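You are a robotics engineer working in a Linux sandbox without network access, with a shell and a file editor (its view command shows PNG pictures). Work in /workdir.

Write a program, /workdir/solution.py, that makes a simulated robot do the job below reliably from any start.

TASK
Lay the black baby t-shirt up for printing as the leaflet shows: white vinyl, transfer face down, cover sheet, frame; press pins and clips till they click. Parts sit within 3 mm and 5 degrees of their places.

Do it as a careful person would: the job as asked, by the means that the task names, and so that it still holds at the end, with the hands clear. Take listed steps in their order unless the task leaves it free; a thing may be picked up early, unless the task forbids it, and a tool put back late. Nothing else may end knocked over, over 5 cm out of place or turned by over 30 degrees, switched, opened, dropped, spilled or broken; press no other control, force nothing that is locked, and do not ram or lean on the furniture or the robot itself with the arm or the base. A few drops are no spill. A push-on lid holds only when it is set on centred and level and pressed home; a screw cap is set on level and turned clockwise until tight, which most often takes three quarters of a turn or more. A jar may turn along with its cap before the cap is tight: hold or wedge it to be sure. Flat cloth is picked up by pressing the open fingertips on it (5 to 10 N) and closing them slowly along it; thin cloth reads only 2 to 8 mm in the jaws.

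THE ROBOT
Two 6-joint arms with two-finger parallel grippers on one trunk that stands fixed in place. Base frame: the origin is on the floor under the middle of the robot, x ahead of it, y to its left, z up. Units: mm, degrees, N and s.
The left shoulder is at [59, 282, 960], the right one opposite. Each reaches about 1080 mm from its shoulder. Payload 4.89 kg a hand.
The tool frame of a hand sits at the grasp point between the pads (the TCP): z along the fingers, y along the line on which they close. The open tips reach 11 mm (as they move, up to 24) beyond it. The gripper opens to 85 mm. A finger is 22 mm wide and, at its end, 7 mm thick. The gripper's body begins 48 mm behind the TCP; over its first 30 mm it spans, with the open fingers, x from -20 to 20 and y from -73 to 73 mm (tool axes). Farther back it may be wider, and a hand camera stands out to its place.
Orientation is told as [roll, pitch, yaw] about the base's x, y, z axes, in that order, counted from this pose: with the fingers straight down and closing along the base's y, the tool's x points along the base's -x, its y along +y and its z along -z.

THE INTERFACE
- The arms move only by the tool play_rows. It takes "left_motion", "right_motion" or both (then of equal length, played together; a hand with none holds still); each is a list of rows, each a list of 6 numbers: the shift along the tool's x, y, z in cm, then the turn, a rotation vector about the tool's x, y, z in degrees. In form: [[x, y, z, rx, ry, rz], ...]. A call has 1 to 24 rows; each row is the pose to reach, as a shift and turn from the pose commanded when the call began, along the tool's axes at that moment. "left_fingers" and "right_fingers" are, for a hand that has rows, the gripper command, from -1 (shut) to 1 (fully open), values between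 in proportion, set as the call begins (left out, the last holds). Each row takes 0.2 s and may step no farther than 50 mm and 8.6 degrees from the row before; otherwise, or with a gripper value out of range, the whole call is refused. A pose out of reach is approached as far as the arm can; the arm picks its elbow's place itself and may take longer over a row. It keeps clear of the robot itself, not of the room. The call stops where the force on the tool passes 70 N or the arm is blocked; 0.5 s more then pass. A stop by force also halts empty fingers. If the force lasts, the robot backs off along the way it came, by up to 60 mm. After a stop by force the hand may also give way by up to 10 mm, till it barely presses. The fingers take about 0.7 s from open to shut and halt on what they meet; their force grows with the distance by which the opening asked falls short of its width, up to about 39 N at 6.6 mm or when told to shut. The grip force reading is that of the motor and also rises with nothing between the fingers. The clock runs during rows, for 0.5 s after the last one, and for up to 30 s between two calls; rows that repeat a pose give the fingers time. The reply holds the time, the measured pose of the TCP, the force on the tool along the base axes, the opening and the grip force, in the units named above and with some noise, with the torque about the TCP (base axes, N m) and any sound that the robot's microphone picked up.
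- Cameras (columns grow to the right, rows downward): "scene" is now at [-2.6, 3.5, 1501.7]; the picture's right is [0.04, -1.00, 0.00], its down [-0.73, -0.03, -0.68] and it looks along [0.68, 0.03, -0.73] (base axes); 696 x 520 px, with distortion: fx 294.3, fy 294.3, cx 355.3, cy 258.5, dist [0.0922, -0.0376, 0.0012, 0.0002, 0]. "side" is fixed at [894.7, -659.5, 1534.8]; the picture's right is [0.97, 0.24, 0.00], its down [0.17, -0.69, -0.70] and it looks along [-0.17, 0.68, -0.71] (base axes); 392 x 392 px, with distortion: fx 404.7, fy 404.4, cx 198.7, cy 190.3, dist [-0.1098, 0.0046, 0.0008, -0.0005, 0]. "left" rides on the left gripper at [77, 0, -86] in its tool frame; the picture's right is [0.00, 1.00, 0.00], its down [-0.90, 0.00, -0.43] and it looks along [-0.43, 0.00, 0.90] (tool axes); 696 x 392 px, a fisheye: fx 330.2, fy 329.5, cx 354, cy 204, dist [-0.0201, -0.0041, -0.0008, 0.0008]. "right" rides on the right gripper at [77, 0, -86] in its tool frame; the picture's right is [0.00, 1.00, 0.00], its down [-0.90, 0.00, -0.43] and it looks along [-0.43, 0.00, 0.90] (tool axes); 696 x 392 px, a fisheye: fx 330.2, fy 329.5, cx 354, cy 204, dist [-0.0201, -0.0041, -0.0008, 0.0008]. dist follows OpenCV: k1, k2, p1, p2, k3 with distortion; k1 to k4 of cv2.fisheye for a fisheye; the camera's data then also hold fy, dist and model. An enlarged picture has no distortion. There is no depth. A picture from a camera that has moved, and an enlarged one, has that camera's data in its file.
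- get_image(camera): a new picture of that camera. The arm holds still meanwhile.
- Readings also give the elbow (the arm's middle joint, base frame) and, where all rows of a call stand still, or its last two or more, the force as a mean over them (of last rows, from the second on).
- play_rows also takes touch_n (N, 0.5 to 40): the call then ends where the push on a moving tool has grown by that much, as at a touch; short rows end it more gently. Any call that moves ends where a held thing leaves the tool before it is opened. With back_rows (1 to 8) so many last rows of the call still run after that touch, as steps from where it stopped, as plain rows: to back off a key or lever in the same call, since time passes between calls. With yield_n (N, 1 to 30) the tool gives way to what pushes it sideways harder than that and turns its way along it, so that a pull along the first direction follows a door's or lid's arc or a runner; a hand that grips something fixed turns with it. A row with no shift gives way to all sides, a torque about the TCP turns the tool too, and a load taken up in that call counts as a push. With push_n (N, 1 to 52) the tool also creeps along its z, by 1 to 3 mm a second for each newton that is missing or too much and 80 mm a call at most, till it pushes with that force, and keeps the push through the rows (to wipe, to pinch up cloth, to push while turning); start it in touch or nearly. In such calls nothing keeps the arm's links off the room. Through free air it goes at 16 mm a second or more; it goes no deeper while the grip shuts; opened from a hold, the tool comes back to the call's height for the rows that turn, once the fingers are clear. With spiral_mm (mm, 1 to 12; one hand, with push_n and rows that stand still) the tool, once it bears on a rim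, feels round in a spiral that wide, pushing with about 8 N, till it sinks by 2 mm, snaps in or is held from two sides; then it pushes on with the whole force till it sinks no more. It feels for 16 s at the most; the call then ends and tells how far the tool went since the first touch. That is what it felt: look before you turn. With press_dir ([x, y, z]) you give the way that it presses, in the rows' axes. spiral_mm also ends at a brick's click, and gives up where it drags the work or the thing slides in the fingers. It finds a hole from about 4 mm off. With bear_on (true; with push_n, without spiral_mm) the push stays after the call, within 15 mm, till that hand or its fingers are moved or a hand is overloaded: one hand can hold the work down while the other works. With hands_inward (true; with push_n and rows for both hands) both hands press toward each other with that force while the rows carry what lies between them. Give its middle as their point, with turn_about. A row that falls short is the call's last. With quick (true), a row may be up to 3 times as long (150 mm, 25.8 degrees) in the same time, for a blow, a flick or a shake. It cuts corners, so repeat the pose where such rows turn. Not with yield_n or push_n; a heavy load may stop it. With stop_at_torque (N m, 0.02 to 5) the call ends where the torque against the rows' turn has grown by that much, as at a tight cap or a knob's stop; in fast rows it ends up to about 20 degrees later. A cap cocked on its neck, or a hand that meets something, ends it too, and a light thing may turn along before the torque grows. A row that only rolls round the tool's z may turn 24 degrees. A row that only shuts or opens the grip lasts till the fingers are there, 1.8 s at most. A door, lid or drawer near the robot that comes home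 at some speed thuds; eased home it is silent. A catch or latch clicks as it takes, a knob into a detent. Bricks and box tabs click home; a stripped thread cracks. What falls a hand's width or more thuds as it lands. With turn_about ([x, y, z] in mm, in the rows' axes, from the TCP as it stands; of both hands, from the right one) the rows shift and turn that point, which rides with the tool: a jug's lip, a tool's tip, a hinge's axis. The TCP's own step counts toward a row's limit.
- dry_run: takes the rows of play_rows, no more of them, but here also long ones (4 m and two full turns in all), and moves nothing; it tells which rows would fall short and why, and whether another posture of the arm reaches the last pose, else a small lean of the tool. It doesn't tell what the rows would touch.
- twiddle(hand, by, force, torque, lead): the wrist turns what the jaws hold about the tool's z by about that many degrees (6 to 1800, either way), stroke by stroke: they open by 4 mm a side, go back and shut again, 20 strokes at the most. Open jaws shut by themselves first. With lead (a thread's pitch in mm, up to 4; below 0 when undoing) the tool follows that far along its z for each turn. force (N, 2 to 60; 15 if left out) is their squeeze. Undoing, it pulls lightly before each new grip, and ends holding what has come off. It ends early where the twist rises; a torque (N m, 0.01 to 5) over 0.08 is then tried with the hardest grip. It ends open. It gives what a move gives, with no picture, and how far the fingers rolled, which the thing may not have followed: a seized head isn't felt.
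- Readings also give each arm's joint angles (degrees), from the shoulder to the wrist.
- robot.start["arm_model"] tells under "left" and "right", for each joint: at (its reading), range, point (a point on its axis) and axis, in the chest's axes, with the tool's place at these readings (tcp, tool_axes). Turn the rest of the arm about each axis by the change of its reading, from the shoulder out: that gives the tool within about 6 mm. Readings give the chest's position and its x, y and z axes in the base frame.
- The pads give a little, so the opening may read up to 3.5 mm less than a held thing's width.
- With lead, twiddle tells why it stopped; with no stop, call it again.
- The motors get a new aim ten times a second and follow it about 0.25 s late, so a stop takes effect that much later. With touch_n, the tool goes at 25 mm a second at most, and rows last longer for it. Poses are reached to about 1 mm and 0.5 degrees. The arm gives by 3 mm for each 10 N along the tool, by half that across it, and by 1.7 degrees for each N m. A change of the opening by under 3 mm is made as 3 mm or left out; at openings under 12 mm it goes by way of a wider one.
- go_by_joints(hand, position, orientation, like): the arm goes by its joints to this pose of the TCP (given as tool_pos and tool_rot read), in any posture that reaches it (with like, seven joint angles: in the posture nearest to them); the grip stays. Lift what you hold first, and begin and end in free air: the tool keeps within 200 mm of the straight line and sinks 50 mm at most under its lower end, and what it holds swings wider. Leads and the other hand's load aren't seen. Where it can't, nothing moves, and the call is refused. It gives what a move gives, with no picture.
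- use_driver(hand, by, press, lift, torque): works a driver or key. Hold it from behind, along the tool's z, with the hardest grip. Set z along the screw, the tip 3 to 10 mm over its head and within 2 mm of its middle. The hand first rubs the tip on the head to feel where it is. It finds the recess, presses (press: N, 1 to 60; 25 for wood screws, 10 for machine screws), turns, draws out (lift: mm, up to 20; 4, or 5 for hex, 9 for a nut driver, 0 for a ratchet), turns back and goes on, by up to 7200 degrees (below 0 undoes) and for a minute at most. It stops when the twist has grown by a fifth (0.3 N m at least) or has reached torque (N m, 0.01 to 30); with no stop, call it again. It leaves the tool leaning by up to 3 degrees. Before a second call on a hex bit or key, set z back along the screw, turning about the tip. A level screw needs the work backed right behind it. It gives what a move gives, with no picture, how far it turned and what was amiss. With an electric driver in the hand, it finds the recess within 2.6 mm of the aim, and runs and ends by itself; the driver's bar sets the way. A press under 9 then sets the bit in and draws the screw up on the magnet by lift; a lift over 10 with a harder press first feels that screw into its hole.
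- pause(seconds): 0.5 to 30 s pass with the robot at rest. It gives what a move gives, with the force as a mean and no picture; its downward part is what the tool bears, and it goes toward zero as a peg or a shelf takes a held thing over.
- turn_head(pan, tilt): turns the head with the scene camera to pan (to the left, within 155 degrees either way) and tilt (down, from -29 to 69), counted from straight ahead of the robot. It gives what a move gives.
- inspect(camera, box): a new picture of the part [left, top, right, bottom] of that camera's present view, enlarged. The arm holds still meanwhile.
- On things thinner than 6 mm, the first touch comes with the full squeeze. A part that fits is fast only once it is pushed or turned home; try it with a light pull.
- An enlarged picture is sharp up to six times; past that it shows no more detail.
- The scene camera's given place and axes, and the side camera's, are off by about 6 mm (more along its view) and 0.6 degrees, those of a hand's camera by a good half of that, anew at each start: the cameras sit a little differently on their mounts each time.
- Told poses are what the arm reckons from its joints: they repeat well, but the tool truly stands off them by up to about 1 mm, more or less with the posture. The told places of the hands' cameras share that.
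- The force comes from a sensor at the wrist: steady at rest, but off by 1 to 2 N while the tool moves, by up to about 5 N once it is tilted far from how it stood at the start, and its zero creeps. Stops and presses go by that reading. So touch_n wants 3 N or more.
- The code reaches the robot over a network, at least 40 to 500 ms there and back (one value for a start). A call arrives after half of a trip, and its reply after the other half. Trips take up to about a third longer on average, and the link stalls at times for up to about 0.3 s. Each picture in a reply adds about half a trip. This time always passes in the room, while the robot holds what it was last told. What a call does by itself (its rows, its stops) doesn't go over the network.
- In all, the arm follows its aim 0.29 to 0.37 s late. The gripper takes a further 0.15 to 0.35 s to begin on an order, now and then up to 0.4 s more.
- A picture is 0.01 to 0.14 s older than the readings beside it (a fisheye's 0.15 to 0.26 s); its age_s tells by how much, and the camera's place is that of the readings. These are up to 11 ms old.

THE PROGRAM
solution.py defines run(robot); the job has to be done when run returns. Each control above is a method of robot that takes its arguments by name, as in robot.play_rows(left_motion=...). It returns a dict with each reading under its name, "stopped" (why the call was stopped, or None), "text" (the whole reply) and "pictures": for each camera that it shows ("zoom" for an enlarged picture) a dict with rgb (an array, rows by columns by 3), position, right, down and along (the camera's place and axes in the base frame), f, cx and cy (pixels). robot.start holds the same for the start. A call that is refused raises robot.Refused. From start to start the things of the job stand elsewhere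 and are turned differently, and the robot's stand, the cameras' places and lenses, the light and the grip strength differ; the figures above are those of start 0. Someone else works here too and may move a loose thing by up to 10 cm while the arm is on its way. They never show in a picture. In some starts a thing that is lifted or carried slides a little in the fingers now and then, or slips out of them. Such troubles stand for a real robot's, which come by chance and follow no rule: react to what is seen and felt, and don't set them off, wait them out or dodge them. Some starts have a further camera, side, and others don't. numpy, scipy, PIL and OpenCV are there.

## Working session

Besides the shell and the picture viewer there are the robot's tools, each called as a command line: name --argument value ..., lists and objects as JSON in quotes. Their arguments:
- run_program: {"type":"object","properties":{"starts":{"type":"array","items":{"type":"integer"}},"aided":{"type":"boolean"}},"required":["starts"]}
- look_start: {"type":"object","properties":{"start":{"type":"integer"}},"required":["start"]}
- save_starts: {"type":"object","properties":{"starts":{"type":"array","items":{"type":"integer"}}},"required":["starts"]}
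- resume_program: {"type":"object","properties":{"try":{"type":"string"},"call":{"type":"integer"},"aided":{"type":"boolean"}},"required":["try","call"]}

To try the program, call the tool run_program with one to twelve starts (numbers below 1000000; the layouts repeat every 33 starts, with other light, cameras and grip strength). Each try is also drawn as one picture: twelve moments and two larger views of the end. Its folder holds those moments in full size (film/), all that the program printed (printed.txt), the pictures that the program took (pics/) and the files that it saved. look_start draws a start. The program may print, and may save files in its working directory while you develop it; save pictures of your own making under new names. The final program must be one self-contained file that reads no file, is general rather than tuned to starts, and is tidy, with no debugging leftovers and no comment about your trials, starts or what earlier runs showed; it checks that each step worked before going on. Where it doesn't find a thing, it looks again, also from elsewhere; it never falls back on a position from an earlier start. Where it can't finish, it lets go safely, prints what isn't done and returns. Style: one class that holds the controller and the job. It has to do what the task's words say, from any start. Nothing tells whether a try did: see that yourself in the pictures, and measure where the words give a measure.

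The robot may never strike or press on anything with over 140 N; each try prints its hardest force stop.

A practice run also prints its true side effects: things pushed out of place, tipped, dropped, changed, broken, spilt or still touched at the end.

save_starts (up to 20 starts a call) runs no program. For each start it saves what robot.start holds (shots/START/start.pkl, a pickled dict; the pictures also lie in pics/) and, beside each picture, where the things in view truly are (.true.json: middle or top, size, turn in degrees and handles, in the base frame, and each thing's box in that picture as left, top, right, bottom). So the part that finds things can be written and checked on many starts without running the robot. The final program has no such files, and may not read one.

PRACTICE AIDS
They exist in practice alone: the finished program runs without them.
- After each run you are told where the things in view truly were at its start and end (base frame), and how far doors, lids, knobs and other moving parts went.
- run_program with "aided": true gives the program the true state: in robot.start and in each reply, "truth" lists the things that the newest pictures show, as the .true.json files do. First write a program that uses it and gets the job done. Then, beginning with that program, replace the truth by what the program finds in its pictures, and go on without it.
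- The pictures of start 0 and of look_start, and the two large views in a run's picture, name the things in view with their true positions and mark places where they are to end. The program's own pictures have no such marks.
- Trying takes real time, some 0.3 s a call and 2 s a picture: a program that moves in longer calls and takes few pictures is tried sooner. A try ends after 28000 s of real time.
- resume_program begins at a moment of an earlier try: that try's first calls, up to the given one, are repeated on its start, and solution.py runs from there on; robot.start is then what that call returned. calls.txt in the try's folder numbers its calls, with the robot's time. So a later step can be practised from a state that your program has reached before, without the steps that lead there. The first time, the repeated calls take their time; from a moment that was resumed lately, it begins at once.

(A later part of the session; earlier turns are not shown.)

run_program --starts '[97,95,130,133,135,136,138,139,141,144,145,147]' --aided true

```text
start 97: the program ran to its end; ended at 1063 s after 497 calls; force stops 0; side effects: none; picture: runs/042_start97/film.png
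truly, at the start (base frame, mm): silicone pad middle [734.0, 340.0, 732.0], turned -95.0 degrees; black baby t-shirt middle [997.0, 328.0, 735.0], turned -23.0 degrees; white vinyl sheet middle [777.0, -126.0, 729.0], turned -86.0 degrees; sunrise transfer card middle [926.0, -123.0, 729.0], turned -90.0 degrees; brown cover sheet middle [622.0, -134.0, 729.0], turned -92.0 degrees; hold-down frame middle [902.0, 93.0, 732.0], turned -94.0 degrees; register pin middle [546.0, 261.0, 725.0], turned 165.0 degrees; register pin middle [704.0, 224.0, 726.0], turned -111.0 degrees; push clip middle [599.0, 68.0, 729.0], turned -52.0 degrees; push clip middle [647.0, 135.0, 729.0], turned 115.0 degrees; push clip middle [611.0, 122.0, 729.0], turned -13.0 degrees; push clip middle [643.0, 84.0, 729.0], turned -156.0 degrees; microfibre cloth middle [732.0, 652.0, 903.0], its own corners [[608.0, 522.0, 903.0], [852.0, 526.0, 904.0], [850.0, 773.0, 903.0], [607.0, 769.0, 904.0]], 100% lying open; sponge middle [910.0, 540.0, 916.0]; pin block middle [600.0, 315.0, 727.0], turned -90.0 degrees; grooved post middle [850.0, -332.0, 802.0], turned -90.0 degrees
truly, at the end (base frame, mm): silicone pad middle [756.0, 100.0, 755.0], turned -90.0 degrees; black baby t-shirt middle [761.0, 101.0, 764.0], turned -89.0 degrees; white vinyl sheet middle [722.0, 100.0, 771.0], turned -90.0 degrees; sunrise transfer card middle [722.0, 99.0, 772.0], turned -90.0 degrees; brown cover sheet middle [722.0, 99.0, 773.0], turned -89.0 degrees; hold-down frame middle [733.0, 100.0, 777.0], turned 90.0 degrees; register pin middle [732.0, 27.0, 756.0], turned -100.0 degrees; register pin middle [732.0, 173.0, 756.0], turned 62.0 degrees; push clip middle [689.0, 192.0, 778.0], turned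 -110.0 degrees; push clip middle [775.0, 8.0, 778.0], turned -95.0 degrees; push clip middle [689.0, 8.0, 778.0], turned -88.0 degrees; push clip middle [775.0, 192.0, 778.0], turned 54.0 degrees; pin block middle [600.0, 315.0, 727.0], turned -90.0 degrees; microfibre cloth middle [732.0, 652.0, 903.0], its own corners [[608.0, 522.0, 903.0], [852.0, 526.0, 904.0], [850.0, 773.0, 903.0], [607.0, 769.0, 904.0]], 100% lying open
truly, parts that move: small spray bottle trigger turns from 0 (shut) to 20 (open) degrees: -0 at the start, -0 to -0 on the way, -0 at the end; right double base unit door turns from 0 (shut) to 108 (open) degrees: 0 at the start, 0 to 0 on the way, 0 at the end
Looking again, since the shirt is not where it was.
laid 12 cpu 96 wall 1214

start 95: the program ran to its end; ended at 944 s after 450 calls; force stops 0; side effects: none; picture: runs/042_start95/film.png
truly, at the start (base frame, mm): silicone pad middle [852.0, 285.0, 732.0], turned 171.0 degrees; black baby t-shirt middle [1057.0, 289.0, 735.0], turned -20.0 degrees; white vinyl sheet middle [822.0, -145.0, 729.0], turned -89.0 degrees; sunrise transfer card middle [979.0, -190.0, 729.0], turned -88.0 degrees; brown cover sheet middle [677.0, -178.0, 729.0], turned -86.0 degrees; hold-down frame middle [979.0, 30.0, 732.0], turned -91.0 degrees; register pin middle [605.0, 354.0, 726.0], turned -44.0 degrees; register pin middle [684.0, 137.0, 726.0], turned -82.0 degrees; push clip middle [725.0, -60.0, 729.0], turned -26.0 degrees; push clip middle [624.0, 3.0, 729.0], turned 28.0 degrees; push clip middle [654.0, 69.0, 729.0], turned -75.0 degrees; push clip middle [673.0, 13.0, 729.0], turned 46.0 degrees; pin block middle [650.0, 265.0, 727.0], turned -90.0 degrees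; microfibre cloth middle [782.0, 602.0, 903.0], its own corners [[658.0, 472.0, 903.0], [902.0, 476.0, 904.0], [900.0, 723.0, 903.0], [657.0, 719.0, 904.0]], 100% lying open
truly, at the end (base frame, mm): silicone pad middle [807.0, 51.0, 755.0], turned -90.0 degrees; black baby t-shirt middle [811.0, 50.0, 764.0], turned -90.0 degrees; white vinyl sheet middle [772.0, 50.0, 771.0], turned -90.0 degrees; sunrise transfer card middle [773.0, 49.0, 772.0], turned -90.0 degrees; brown cover sheet middle [772.0, 49.0, 773.0], turned -90.0 degrees; hold-down frame middle [782.0, 50.0, 777.0], turned -90.0 degrees; register pin middle [782.0, 123.0, 756.0], turned -151.0 degrees; register pin middle [782.0, -23.0, 756.0], turned -102.0 degrees; push clip middle [825.0, -42.0, 778.0], turned 4.0 degrees; push clip middle [739.0, 142.0, 778.0], turned -17.0 degrees; push clip middle [739.0, -42.0, 778.0], turned -123.0 degrees; push clip middle [825.0, 142.0, 778.0], turned -14.0 degrees; pin block middle [650.0, 265.0, 727.0], turned -90.0 degrees; microfibre cloth middle [782.0, 602.0, 903.0], its own corners [[658.0, 472.0, 903.0], [902.0, 476.0, 904.0], [900.0, 723.0, 903.0], [657.0, 719.0, 904.0]], 100% lying open
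truly, parts that move: small spray bottle trigger turns from 0 (shut) to 20 (open) degrees: -0 at the start, -0 to -0 on the way, -0 at the end; right double base unit door turns from 0 (shut) to 108 (open) degrees: 0 at the start, 0 to 0 on the way, 0 at the end
laid 12 cpu 78 wall 1052

start 130: the program ran to its end; ended at 1201 s after 513 calls; force stops 0; side effects: none; picture: runs/042_start130/film.png
truly, at the start (base frame, mm): silicone pad middle [734.0, 340.0, 732.0], turned -95.0 degrees; black baby t-shirt middle [997.0, 328.0, 735.0], turned -23.0 degrees; white vinyl sheet middle [777.0, -126.0, 729.0], turned -86.0 degrees; sunrise transfer card middle [926.0, -123.0, 729.0], turned -90.0 degrees; brown cover sheet middle [622.0, -134.0, 729.0], turned -92.0 degrees; hold-down frame middle [902.0, 93.0, 732.0], turned -94.0 degrees; register pin middle [546.0, 261.0, 725.0], turned 165.0 degrees; register pin middle [704.0, 224.0, 726.0], turned -111.0 degrees; push clip middle [599.0, 68.0, 729.0], turned -52.0 degrees; push clip middle [647.0, 135.0, 729.0], turned 115.0 degrees; push clip middle [611.0, 122.0, 729.0], turned -13.0 degrees; push clip middle [643.0, 84.0, 729.0], turned -156.0 degrees; microfibre cloth middle [732.0, 652.0, 903.0], its own corners [[608.0, 522.0, 903.0], [852.0, 526.0, 904.0], [850.0, 773.0, 903.0], [607.0, 769.0, 904.0]], 100% lying open; sponge middle [910.0, 540.0, 916.0]; pin block middle [600.0, 315.0, 727.0], turned -90.0 degrees; small spray bottle middle [1050.0, 570.0, 1012.0], turned -90.0 degrees
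truly, at the end (base frame, mm): silicone pad middle [757.0, 99.0, 755.0], turned -90.0 degrees; black baby t-shirt middle [760.0, 99.0, 764.0], turned -90.0 degrees; white vinyl sheet middle [723.0, 100.0, 771.0], turned -90.0 degrees; sunrise transfer card middle [722.0, 99.0, 772.0], turned -90.0 degrees; brown cover sheet middle [723.0, 101.0, 773.0], turned -90.0 degrees; hold-down frame middle [733.0, 100.0, 777.0], turned -90.0 degrees; register pin middle [732.0, 27.0, 756.0], turned -81.0 degrees; register pin middle [732.0, 173.0, 756.0], turned 103.0 degrees; push clip middle [689.0, 192.0, 778.0], turned -126.0 degrees; push clip middle [775.0, 8.0, 778.0], turned -96.0 degrees; push clip middle [689.0, 8.0, 778.0], turned -88.0 degrees; push clip middle [775.0, 192.0, 778.0], turned 54.0 degrees; pin block middle [600.0, 315.0, 727.0], turned -90.0 degrees; microfibre cloth middle [732.0, 652.0, 903.0], its own corners [[608.0, 522.0, 903.0], [852.0, 526.0, 904.0], [850.0, 773.0, 903.0], [607.0, 769.0, 904.0]], 100% lying open
truly, parts that move: right double base unit door turns from 0 (shut) to 108 (open) degrees: 0 at the start, 0 to 0 on the way, 0 at the end
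Looking again, since the frame does not go down.
laid 12 cpu 96 wall 1309

start 133: the program ran to its end; ended at 1289 s after 511 calls; force stops 0; side effects: none; picture: runs/042_start133/film.png
truly, at the start (base frame, mm): silicone pad middle [731.0, 148.0, 732.0], turned -92.0 degrees; black baby t-shirt middle [1024.0, 151.0, 735.0], turned -39.0 degrees; white vinyl sheet middle [788.0, -326.0, 729.0], turned -92.0 degrees; sunrise transfer card middle [930.0, -322.0, 729.0], turned -91.0 degrees; brown cover sheet middle [649.0, -321.0, 729.0], turned -89.0 degrees; hold-down frame middle [912.0, -111.0, 732.0], turned -77.0 degrees; register pin middle [857.0, 72.0, 726.0], turned 148.0 degrees; register pin middle [650.0, -60.0, 726.0], turned -107.0 degrees; push clip middle [588.0, -12.0, 729.0], turned 118.0 degrees; push clip middle [602.0, -171.0, 729.0], turned -173.0 degrees; push clip middle [591.0, 215.0, 729.0], turned -112.0 degrees; push clip middle [559.0, -330.0, 729.0], turned 169.0 degrees; pin block middle [600.0, 115.0, 727.0], turned -90.0 degrees; microfibre cloth middle [732.0, 452.0, 903.0], its own corners [[608.0, 322.0, 903.0], [852.0, 326.0, 904.0], [850.0, 573.0, 903.0], [607.0, 569.0, 904.0]], 100% lying open; sponge middle [910.0, 340.0, 916.0]; grooved post middle [850.0, -532.0, 802.0], turned -90.0 degrees
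truly, at the end (base frame, mm): silicone pad middle [756.0, -99.0, 755.0], turned -90.0 degrees; black baby t-shirt middle [761.0, -101.0, 764.0], turned -90.0 degrees; white vinyl sheet middle [722.0, -100.0, 771.0], turned -90.0 degrees; sunrise transfer card middle [723.0, -101.0, 772.0], turned -90.0 degrees; brown cover sheet middle [722.0, -99.0, 773.0], turned -90.0 degrees; hold-down frame middle [732.0, -101.0, 777.0], turned -90.0 degrees; register pin middle [732.0, -173.0, 756.0], turned 46.0 degrees; register pin middle [732.0, -27.0, 756.0], turned -160.0 degrees; push clip middle [775.0, -8.0, 778.0], turned 28.0 degrees; push clip middle [689.0, -192.0, 778.0], turned 97.0 degrees; push clip middle [775.0, -192.0, 778.0], turned -52.0 degrees; push clip middle [689.0, -8.0, 778.0], turned 94.0 degrees; microfibre cloth middle [732.0, 452.0, 903.0], its own corners [[608.0, 322.0, 903.0], [852.0, 326.0, 904.0], [850.0, 573.0, 903.0], [607.0, 569.0, 904.0]], 100% lying open
truly, parts that move: small spray bottle trigger turns from 0 (shut) to 20 (open) degrees: -0 at the start, -0 to -0 on the way, -0 at the end; right double base unit door turns from 0 (shut) to 108 (open) degrees: 0 at the start, 0 to 0 on the way, 0 at the end
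Looking again, since the pin 1 is not where it was.
Looking again, since the pin 2 left the fingers.
laid 12 cpu 91 wall 1363

start 135: the program ran to its end; ended at 1095 s after 485 calls; force stops 0; side effects: none; picture: runs/042_start135/film.png
truly, at the start (base frame, mm): silicone pad middle [781.0, 348.0, 732.0], turned -94.0 degrees; black baby t-shirt middle [1004.0, 346.0, 735.0], turned -118.0 degrees; white vinyl sheet middle [835.0, -98.0, 729.0], turned -93.0 degrees; sunrise transfer card middle [980.0, -122.0, 729.0], turned -91.0 degrees; brown cover sheet middle [686.0, -118.0, 729.0], turned -94.0 degrees; hold-down frame middle [976.0, 108.0, 732.0], turned -84.0 degrees; register pin middle [798.0, 226.0, 726.0], turned 61.0 degrees; register pin middle [642.0, 249.0, 726.0], turned 171.0 degrees; push clip middle [688.0, 137.0, 729.0], turned 63.0 degrees; push clip middle [737.0, 212.0, 729.0], turned -144.0 degrees; push clip middle [692.0, 76.0, 729.0], turned 35.0 degrees; push clip middle [694.0, 216.0, 729.0], turned 13.0 degrees; microfibre cloth middle [782.0, 652.0, 903.0], its own corners [[658.0, 522.0, 903.0], [902.0, 526.0, 904.0], [900.0, 773.0, 903.0], [657.0, 769.0, 904.0]], 100% lying open; pin block middle [650.0, 315.0, 727.0], turned -90.0 degrees; sponge middle [960.0, 540.0, 916.0]; grooved post middle [900.0, -332.0, 802.0], turned -90.0 degrees
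truly, at the end (base frame, mm): silicone pad middle [807.0, 100.0, 755.0], turned -90.0 degrees; black baby t-shirt middle [811.0, 99.0, 764.0], turned -90.0 degrees; white vinyl sheet middle [773.0, 99.0, 771.0], turned -90.0 degrees; sunrise transfer card middle [772.0, 99.0, 772.0], turned -90.0 degrees; brown cover sheet middle [771.0, 100.0, 773.0], turned -90.0 degrees; hold-down frame middle [782.0, 100.0, 777.0], turned -90.0 degrees; register pin middle [782.0, 173.0, 756.0], turned -162.0 degrees; register pin middle [782.0, 27.0, 756.0], turned -91.0 degrees; push clip middle [739.0, 8.0, 778.0], turned 4.0 degrees; push clip middle [825.0, 8.0, 778.0], turned -144.0 degrees; push clip middle [825.0, 192.0, 778.0], turned -115.0 degrees; push clip middle [739.0, 192.0, 778.0], turned -76.0 degrees; pin block middle [650.0, 315.0, 727.0], turned -90.0 degrees
truly, parts that move: small spray bottle trigger turns from 0 (shut) to 20 (open) degrees: -0 at the start, -0 to -0 on the way, -0 at the end
Looking again, since the pin 1 left the fingers.
laid 12 cpu 91 wall 1219

start 136: the program ran to its end; ended at 1232 s after 504 calls; force stops 0; side effects: none; picture: runs/042_start136/film.png
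truly, at the start (base frame, mm): silicone pad middle [754.0, 142.0, 732.0], turned -176.0 degrees; black baby t-shirt middle [949.0, 178.0, 735.0], turned 5.0 degrees; white vinyl sheet middle [790.0, -258.0, 729.0], turned -85.0 degrees; sunrise transfer card middle [930.0, -272.0, 729.0], turned -91.0 degrees; brown cover sheet middle [645.0, -281.0, 729.0], turned -88.0 degrees; hold-down frame middle [898.0, -50.0, 732.0], turned -94.0 degrees; register pin middle [633.0, -61.0, 726.0], turned 48.0 degrees; register pin middle [638.0, 100.0, 726.0], turned -123.0 degrees; push clip middle [609.0, 252.0, 729.0], turned 96.0 degrees; push clip middle [585.0, 95.0, 729.0], turned 112.0 degrees; push clip middle [604.0, -141.0, 729.0], turned -12.0 degrees; push clip middle [557.0, -188.0, 729.0], turned 36.0 degrees; pin block middle [600.0, 165.0, 727.0], turned -90.0 degrees; microfibre cloth middle [732.0, 502.0, 903.0], its own corners [[608.0, 372.0, 903.0], [852.0, 376.0, 904.0], [850.0, 623.0, 903.0], [607.0, 619.0, 904.0]], 100% lying open
truly, at the end (base frame, mm): silicone pad middle [757.0, -51.0, 755.0], turned -90.0 degrees; black baby t-shirt middle [760.0, -51.0, 764.0], turned -91.0 degrees; white vinyl sheet middle [722.0, -50.0, 771.0], turned -90.0 degrees; sunrise transfer card middle [722.0, -51.0, 772.0], turned -90.0 degrees; brown cover sheet middle [722.0, -51.0, 773.0], turned -90.0 degrees; hold-down frame middle [732.0, -51.0, 777.0], turned -90.0 degrees; register pin middle [732.0, 23.0, 756.0], turned -41.0 degrees; register pin middle [732.0, -123.0, 756.0], turned -90.0 degrees; push clip middle [775.0, -142.0, 778.0], turned -175.0 degrees; push clip middle [775.0, 42.0, 778.0], turned 22.0 degrees; push clip middle [689.0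, 42.0, 778.0], turned -57.0 degrees; push clip middle [689.0, -142.0, 778.0], turned -54.0 degrees; microfibre cloth middle [732.0, 502.0, 903.0], its own corners [[608.0, 372.0, 903.0], [852.0, 376.0, 904.0], [850.0, 623.0, 903.0], [607.0, 619.0, 904.0]], 100% lying open; pin block middle [600.0, 165.0, 727.0], turned -90.0 degrees
truly, parts that move: small spray bottle trigger turns from 0 (shut) to 20 (open) degrees: -0 at the start, -0 to -0 on the way, -0 at the end; right double base unit door turns from 0 (shut) to 108 (open) degrees: 0 at the start, 0 to 0 on the way, 0 at the end
Looking again, since the pin 1 is not where it was.
laid 12 cpu 99 wall 1321

start 138: the program ran to its end; ended at 1090 s after 502 calls; force stops 0; side effects: none; picture: runs/042_start138/film.png
truly, at the start (base frame, mm): silicone pad middle [757.0, 123.0, 732.0], turned -86.0 degrees; black baby t-shirt middle [965.0, 117.0, 735.0], turned -94.0 degrees; white vinyl sheet middle [781.0, -314.0, 729.0], turned -90.0 degrees; sunrise transfer card middle [924.0, -308.0, 729.0], turned -98.0 degrees; brown cover sheet middle [642.0, -326.0, 729.0], turned -94.0 degrees; hold-down frame middle [901.0, -96.0, 732.0], turned -92.0 degrees; register pin middle [653.0, -61.0, 726.0], turned 98.0 degrees; register pin middle [738.0, 16.0, 726.0], turned -21.0 degrees; push clip middle [647.0, -178.0, 729.0], turned 70.0 degrees; push clip middle [632.0, 193.0, 729.0], turned -51.0 degrees; push clip middle [610.0, -92.0, 729.0], turned -34.0 degrees; push clip middle [613.0, -28.0, 729.0], turned 29.0 degrees; pin block middle [600.0, 115.0, 727.0], turned -90.0 degrees; microfibre cloth middle [732.0, 452.0, 903.0], its own corners [[608.0, 322.0, 903.0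], [852.0, 326.0, 904.0], [850.0, 573.0, 903.0], [607.0, 569.0, 904.0]], 100% lying open; sponge middle [910.0, 340.0, 916.0]
truly, at the end (base frame, mm): silicone pad middle [756.0, -100.0, 755.0], turned -90.0 degrees; black baby t-shirt middle [761.0, -99.0, 764.0], turned -90.0 degrees; white vinyl sheet middle [723.0, -101.0, 772.0], turned -90.0 degrees; sunrise transfer card middle [723.0, -101.0, 773.0], turned -90.0 degrees; brown cover sheet middle [722.0, -100.0, 774.0], turned -90.0 degrees; hold-down frame middle [732.0, -100.0, 777.0], turned -90.0 degrees; register pin middle [732.0, -27.0, 756.0], turned -78.0 degrees; register pin middle [732.0, -173.0, 757.0], turned -101.0 degrees; push clip middle [775.0, -192.0, 778.0], turned 40.0 degrees; push clip middle [689.0, -192.0, 778.0], turned -113.0 degrees; push clip middle [775.0, -8.0, 778.0], turned -106.0 degrees; push clip middle [689.0, -8.0, 778.0], turned 14.0 degrees; microfibre cloth middle [732.0, 452.0, 903.0], its own corners [[608.0, 322.0, 903.0], [852.0, 326.0, 904.0], [850.0, 573.0, 903.0], [607.0, 569.0, 904.0]], 100% lying open
truly, parts that move: small spray bottle trigger turns from 0 (shut) to 20 (open) degrees: -0 at the start, -0 to -0 on the way, -0 at the end; right double base unit door turns from 0 (shut) to 108 (open) degrees: 0 at the start, 0 to 0 on the way, 0 at the end
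Looking again, since the pad is not where it was.
Looking again, since the pin 2 left the fingers.
laid 12 cpu 89 wall 1184

start 139: the program ran to its end; ended at 1263 s after 515 calls; force stops 0; side effects: none; picture: runs/042_start139/film.png
truly, at the start (base frame, mm): silicone pad middle [784.0, 153.0, 732.0], turned -90.0 degrees; black baby t-shirt middle [1015.0, 206.0, 735.0], turned -43.0 degrees; white vinyl sheet middle [836.0, -289.0, 729.0], turned -87.0 degrees; sunrise transfer card middle [980.0, -272.0, 729.0], turned -91.0 degrees; brown cover sheet middle [693.0, -270.0, 729.0], turned -91.0 degrees; hold-down frame middle [957.0, -65.0, 732.0], turned 85.0 degrees; register pin middle [686.0, 28.0, 726.0], turned -43.0 degrees; register pin middle [629.0, -58.0, 726.0], turned -159.0 degrees; push clip middle [808.0, 255.0, 729.0], turned -62.0 degrees; push clip middle [654.0, 246.0, 729.0], turned 83.0 degrees; push clip middle [687.0, -22.0, 729.0], turned 63.0 degrees; push clip middle [600.0, -216.0, 729.0], turned 44.0 degrees; microfibre cloth middle [782.0, 502.0, 903.0], its own corners [[658.0, 372.0, 903.0], [902.0, 376.0, 904.0], [900.0, 623.0, 903.0], [657.0, 619.0, 904.0]], 100% lying open; sponge middle [960.0, 390.0, 916.0]; grooved post middle [900.0, -482.0, 802.0], turned -90.0 degrees; pin block middle [650.0, 165.0, 727.0], turned -90.0 degrees
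truly, at the end (base frame, mm): silicone pad middle [807.0, -50.0, 755.0], turned -90.0 degrees; black baby t-shirt middle [811.0, -51.0, 764.0], turned -90.0 degrees; white vinyl sheet middle [773.0, -51.0, 771.0], turned -90.0 degrees; sunrise transfer card middle [773.0, -50.0, 772.0], turned -90.0 degrees; brown cover sheet middle [772.0, -50.0, 773.0], turned -90.0 degrees; hold-down frame middle [782.0, -50.0, 777.0], turned 90.0 degrees; register pin middle [782.0, 23.0, 756.0], turned -164.0 degrees; register pin middle [782.0, -123.0, 756.0], turned -90.0 degrees; push clip middle [739.0, -142.0, 778.0], turned -152.0 degrees; push clip middle [825.0, -142.0, 778.0], turned 173.0 degrees; push clip middle [825.0, 42.0, 778.0], turned 4.0 degrees; push clip middle [739.0, 42.0, 778.0], turned -1.0 degrees; microfibre cloth middle [782.0, 502.0, 903.0], its own corners [[658.0, 372.0, 903.0], [902.0, 376.0, 904.0], [900.0, 623.0, 903.0], [657.0, 619.0, 904.0]], 100% lying open
truly, parts that move: small spray bottle trigger turns from 0 (shut) to 20 (open) degrees: -0 at the start, -0 to -0 on the way, -0 at the end; right double base unit door turns from 0 (shut) to 108 (open) degrees: 0 at the start, 0 to 0 on the way, 0 at the end
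laid 12 cpu 82 wall 1289

start 141: the program ran to its end; ended at 1278 s after 584 calls; force stops 0; side effects: none; picture: runs/042_start141/film.png
truly, at the start (base frame, mm): silicone pad middle [777.0, 102.0, 732.0], turned 102.0 degrees; black baby t-shirt middle [1006.0, 163.0, 735.0], turned -88.0 degrees; white vinyl sheet middle [836.0, -272.0, 729.0], turned -88.0 degrees; sunrise transfer card middle [974.0, -276.0, 729.0], turned -92.0 degrees; brown cover sheet middle [690.0, -293.0, 729.0], turned -85.0 degrees; hold-down frame middle [956.0, -52.0, 732.0], turned -82.0 degrees; register pin middle [621.0, -117.0, 726.0], turned -12.0 degrees; register pin middle [667.0, -64.0, 726.0], turned -31.0 degrees; push clip middle [851.0, 215.0, 729.0], turned -130.0 degrees; push clip middle [731.0, 222.0, 729.0], turned 106.0 degrees; push clip middle [628.0, -173.0, 729.0], turned 40.0 degrees; push clip middle [634.0, 68.0, 729.0], turned -79.0 degrees; microfibre cloth middle [782.0, 502.0, 903.0], its own corners [[658.0, 372.0, 903.0], [902.0, 376.0, 904.0], [900.0, 623.0, 903.0], [657.0, 619.0, 904.0]], 100% lying open; pin block middle [650.0, 165.0, 727.0], turned -90.0 degrees; sponge middle [960.0, 390.0, 916.0]; grooved post middle [900.0, -482.0, 802.0], turned -90.0 degrees
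truly, at the end (base frame, mm): silicone pad middle [807.0, -49.0, 755.0], turned -90.0 degrees; black baby t-shirt middle [811.0, -50.0, 764.0], turned -90.0 degrees; white vinyl sheet middle [773.0, -50.0, 771.0], turned -90.0 degrees; sunrise transfer card middle [773.0, -50.0, 772.0], turned -90.0 degrees; brown cover sheet middle [772.0, -50.0, 773.0], turned -90.0 degrees; hold-down frame middle [783.0, -50.0, 777.0], turned -90.0 degrees; register pin middle [782.0, 23.0, 756.0], turned -148.0 degrees; register pin middle [782.0, -123.0, 756.0], turned 123.0 degrees; push clip middle [825.0, 42.0, 778.0], turned 156.0 degrees; push clip middle [825.0, -142.0, 778.0], turned -148.0 degrees; push clip middle [739.0, -142.0, 778.0], turned -50.0 degrees; push clip middle [739.0, 42.0, 778.0], turned -170.0 degrees; microfibre cloth middle [782.0, 502.0, 903.0], its own corners [[658.0, 372.0, 903.0], [902.0, 376.0, 904.0], [900.0, 623.0, 903.0], [657.0, 619.0, 904.0]], 100% lying open
truly, parts that move: right double base unit door turns from 0 (shut) to 108 (open) degrees: 0 at the start, 0 to 0 on the way, 0 at the end
Looking again, since the pin 1 left the fingers.
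Looking again, since the pin 2 left the fingers.
Looking again, since the pin 2 left the fingers.
Looking again, since the transfer left the fingers.
Looking again, since the transfer left the fingers.
laid 12 cpu 141 wall 1417

start 144: the program ran to its end; ended at 991 s after 445 calls; force stops 0; side effects: none; picture: runs/042_start144/film.png
truly, at the start (base frame, mm): silicone pad middle [792.0, 194.0, 732.0], turned -87.0 degrees; black baby t-shirt middle [1000.0, 164.0, 735.0], turned -93.0 degrees; white vinyl sheet middle [842.0, -291.0, 729.0], turned -91.0 degrees; sunrise transfer card middle [980.0, -272.0, 729.0], turned -91.0 degrees; brown cover sheet middle [667.0, -252.0, 729.0], turned -68.0 degrees; hold-down frame middle [956.0, -61.0, 732.0], turned -85.0 degrees; register pin middle [612.0, 17.0, 726.0], turned 121.0 degrees; register pin middle [685.0, 249.0, 726.0], turned -69.0 degrees; push clip middle [691.0, 62.0, 729.0], turned -18.0 degrees; push clip middle [784.0, 60.0, 729.0], turned 104.0 degrees; push clip middle [679.0, -16.0, 729.0], turned 172.0 degrees; push clip middle [655.0, -108.0, 729.0], turned 118.0 degrees; pin block middle [650.0, 165.0, 727.0], turned -90.0 degrees; microfibre cloth middle [782.0, 502.0, 903.0], its own corners [[658.0, 372.0, 903.0], [902.0, 376.0, 904.0], [900.0, 623.0, 903.0], [657.0, 619.0, 904.0]], 100% lying open; grooved post middle [900.0, -482.0, 802.0], turned -90.0 degrees; sponge middle [960.0, 390.0, 916.0]
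truly, at the end (base frame, mm): silicone pad middle [807.0, -49.0, 755.0], turned -90.0 degrees; black baby t-shirt middle [811.0, -49.0, 764.0], turned -90.0 degrees; white vinyl sheet middle [773.0, -50.0, 771.0], turned -90.0 degrees; sunrise transfer card middle [773.0, -50.0, 772.0], turned -90.0 degrees; brown cover sheet middle [772.0, -50.0, 773.0], turned -90.0 degrees; hold-down frame middle [782.0, -50.0, 777.0], turned -90.0 degrees; register pin middle [782.0, -123.0, 756.0], turned -92.0 degrees; register pin middle [782.0, 23.0, 756.0], turned -150.0 degrees; push clip middle [825.0, 42.0, 778.0], turned -47.0 degrees; push clip middle [825.0, -142.0, 778.0], turned -31.0 degrees; push clip middle [739.0, -142.0, 778.0], turned 112.0 degrees; push clip middle [739.0, 42.0, 778.0], turned 118.0 degrees; microfibre cloth middle [782.0, 502.0, 903.0], its own corners [[658.0, 372.0, 903.0], [902.0, 376.0, 904.0], [900.0, 623.0, 903.0], [657.0, 619.0, 904.0]], 100% lying open
truly, parts that move: right double base unit door turns from 0 (shut) to 108 (open) degrees: 0 at the start, 0 to 0 on the way, 0 at the end
laid 12 cpu 82 wall 1107

start 145: the program ran to its end; ended at 1243 s after 514 calls; force stops 0; side effects: none; picture: runs/042_start145/film.png
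truly, at the start (base frame, mm): silicone pad middle [791.0, 224.0, 732.0], turned -10.0 degrees; black baby t-shirt middle [985.0, 206.0, 735.0], turned -90.0 degrees; white vinyl sheet middle [838.0, -229.0, 729.0], turned -86.0 degrees; sunrise transfer card middle [980.0, -222.0, 729.0], turned -91.0 degrees; brown cover sheet middle [694.0, -230.0, 729.0], turned -92.0 degrees; hold-down frame middle [945.0, -4.0, 732.0], turned -78.0 degrees; register pin middle [669.0, 303.0, 726.0], turned 69.0 degrees; register pin middle [666.0, 108.0, 726.0], turned 158.0 degrees; push clip middle [609.0, 104.0, 729.0], turned -106.0 degrees; push clip middle [603.0, -210.0, 729.0], turned 10.0 degrees; push clip middle [704.0, -7.0, 729.0], turned -86.0 degrees; push clip middle [623.0, -92.0, 729.0], turned 29.0 degrees; microfibre cloth middle [782.0, 552.0, 903.0], its own corners [[658.0, 422.0, 903.0], [902.0, 426.0, 904.0], [900.0, 673.0, 903.0], [657.0, 669.0, 904.0]], 100% lying open; sponge middle [960.0, 440.0, 916.0]; pin block middle [650.0, 215.0, 727.0], turned -90.0 degrees; grooved post middle [900.0, -432.0, 802.0], turned -90.0 degrees
truly, at the end (base frame, mm): silicone pad middle [806.0, 1.0, 755.0], turned -90.0 degrees; black baby t-shirt middle [811.0, 1.0, 764.0], turned -90.0 degrees; white vinyl sheet middle [773.0, 0.0, 771.0], turned -90.0 degrees; sunrise transfer card middle [773.0, 0.0, 772.0], turned -90.0 degrees; brown cover sheet middle [773.0, 0.0, 773.0], turned -90.0 degrees; hold-down frame middle [782.0, 0.0, 777.0], turned -90.0 degrees; register pin middle [782.0, 73.0, 756.0], turned 170.0 degrees; register pin middle [782.0, -73.0, 756.0], turned -90.0 degrees; push clip middle [739.0, 92.0, 778.0], turned 164.0 degrees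; push clip middle [825.0, -92.0, 778.0], turned -18.0 degrees; push clip middle [825.0, 92.0, 778.0], turned 139.0 degrees; push clip middle [739.0, -92.0, 778.0], turned -61.0 degrees; microfibre cloth middle [782.0, 552.0, 903.0], its own corners [[658.0, 422.0, 903.0], [902.0, 426.0, 904.0], [900.0, 673.0, 903.0], [657.0, 669.0, 904.0]], 100% lying open; pin block middle [650.0, 215.0, 727.0], turned -90.0 degrees
truly, parts that move: right double base unit door turns from 0 (shut) to 108 (open) degrees: 0 at the start, 0 to 0 on the way, 0 at the end
Looking again, since the cover left the fingers.
Looking again, since the clip 4 has shifted in the fingers.
laid 12 cpu 106 wall 1349

start 147: the program ran to its end; ended at 1187 s after 501 calls; force stops 0; side effects: none; picture: runs/042_start147/film.png
truly, at the start (base frame, mm): silicone pad middle [720.0, 207.0, 732.0], turned -86.0 degrees; black baby t-shirt middle [984.0, 250.0, 735.0], turned -84.0 degrees; white vinyl sheet middle [786.0, -222.0, 729.0], turned -88.0 degrees; sunrise transfer card middle [926.0, -222.0, 729.0], turned -87.0 degrees; brown cover sheet middle [647.0, -212.0, 729.0], turned -89.0 degrees; hold-down frame middle [889.0, 20.0, 732.0], turned -87.0 degrees; register pin middle [621.0, -41.0, 726.0], turned 98.0 degrees; register pin middle [741.0, 119.0, 726.0], turned 180.0 degrees; push clip middle [828.0, 313.0, 729.0], turned 20.0 degrees; push clip middle [574.0, 12.0, 729.0], turned 65.0 degrees; push clip middle [605.0, 87.0, 729.0], turned 60.0 degrees; push clip middle [604.0, 284.0, 729.0], turned -30.0 degrees; grooved post middle [850.0, -432.0, 802.0], turned -90.0 degrees; pin block middle [600.0, 215.0, 727.0], turned -90.0 degrees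; grooved post middle [912.0, -432.0, 802.0], turned -90.0 degrees; mountain panel middle [849.0, -535.0, 795.0], turned -90.0 degrees
truly, at the end (base frame, mm): silicone pad middle [756.0, 0.0, 755.0], turned -90.0 degrees; black baby t-shirt middle [761.0, 0.0, 764.0], turned -90.0 degrees; white vinyl sheet middle [723.0, 0.0, 771.0], turned -90.0 degrees; sunrise transfer card middle [723.0, -1.0, 772.0], turned -90.0 degrees; brown cover sheet middle [722.0, 0.0, 773.0], turned -90.0 degrees; hold-down frame middle [733.0, 0.0, 777.0], turned 90.0 degrees; register pin middle [732.0, -73.0, 756.0], turned -87.0 degrees; register pin middle [732.0, 73.0, 756.0], turned -166.0 degrees; push clip middle [775.0, 92.0, 778.0], turned -120.0 degrees; push clip middle [689.0, -92.0, 778.0], turned 36.0 degrees; push clip middle [689.0, 92.0, 778.0], turned 31.0 degrees; push clip middle [775.0, -92.0, 778.0], turned -120.0 degrees; microfibre cloth middle [732.0, 552.0, 903.0], its own corners [[608.0, 422.0, 903.0], [852.0, 426.0, 904.0], [850.0, 673.0, 903.0], [607.0, 669.0, 904.0]], 100% lying open; pin block middle [600.0, 215.0, 727.0], turned -90.0 degrees
truly, parts that move: right double base unit door turns from 0 (shut) to 108 (open) degrees: 0 at the start, 0 to 0 on the way, 0 at the end
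Looking again, since the clip 2 left the fingers.
laid 12 cpu 95 wall 1285
```

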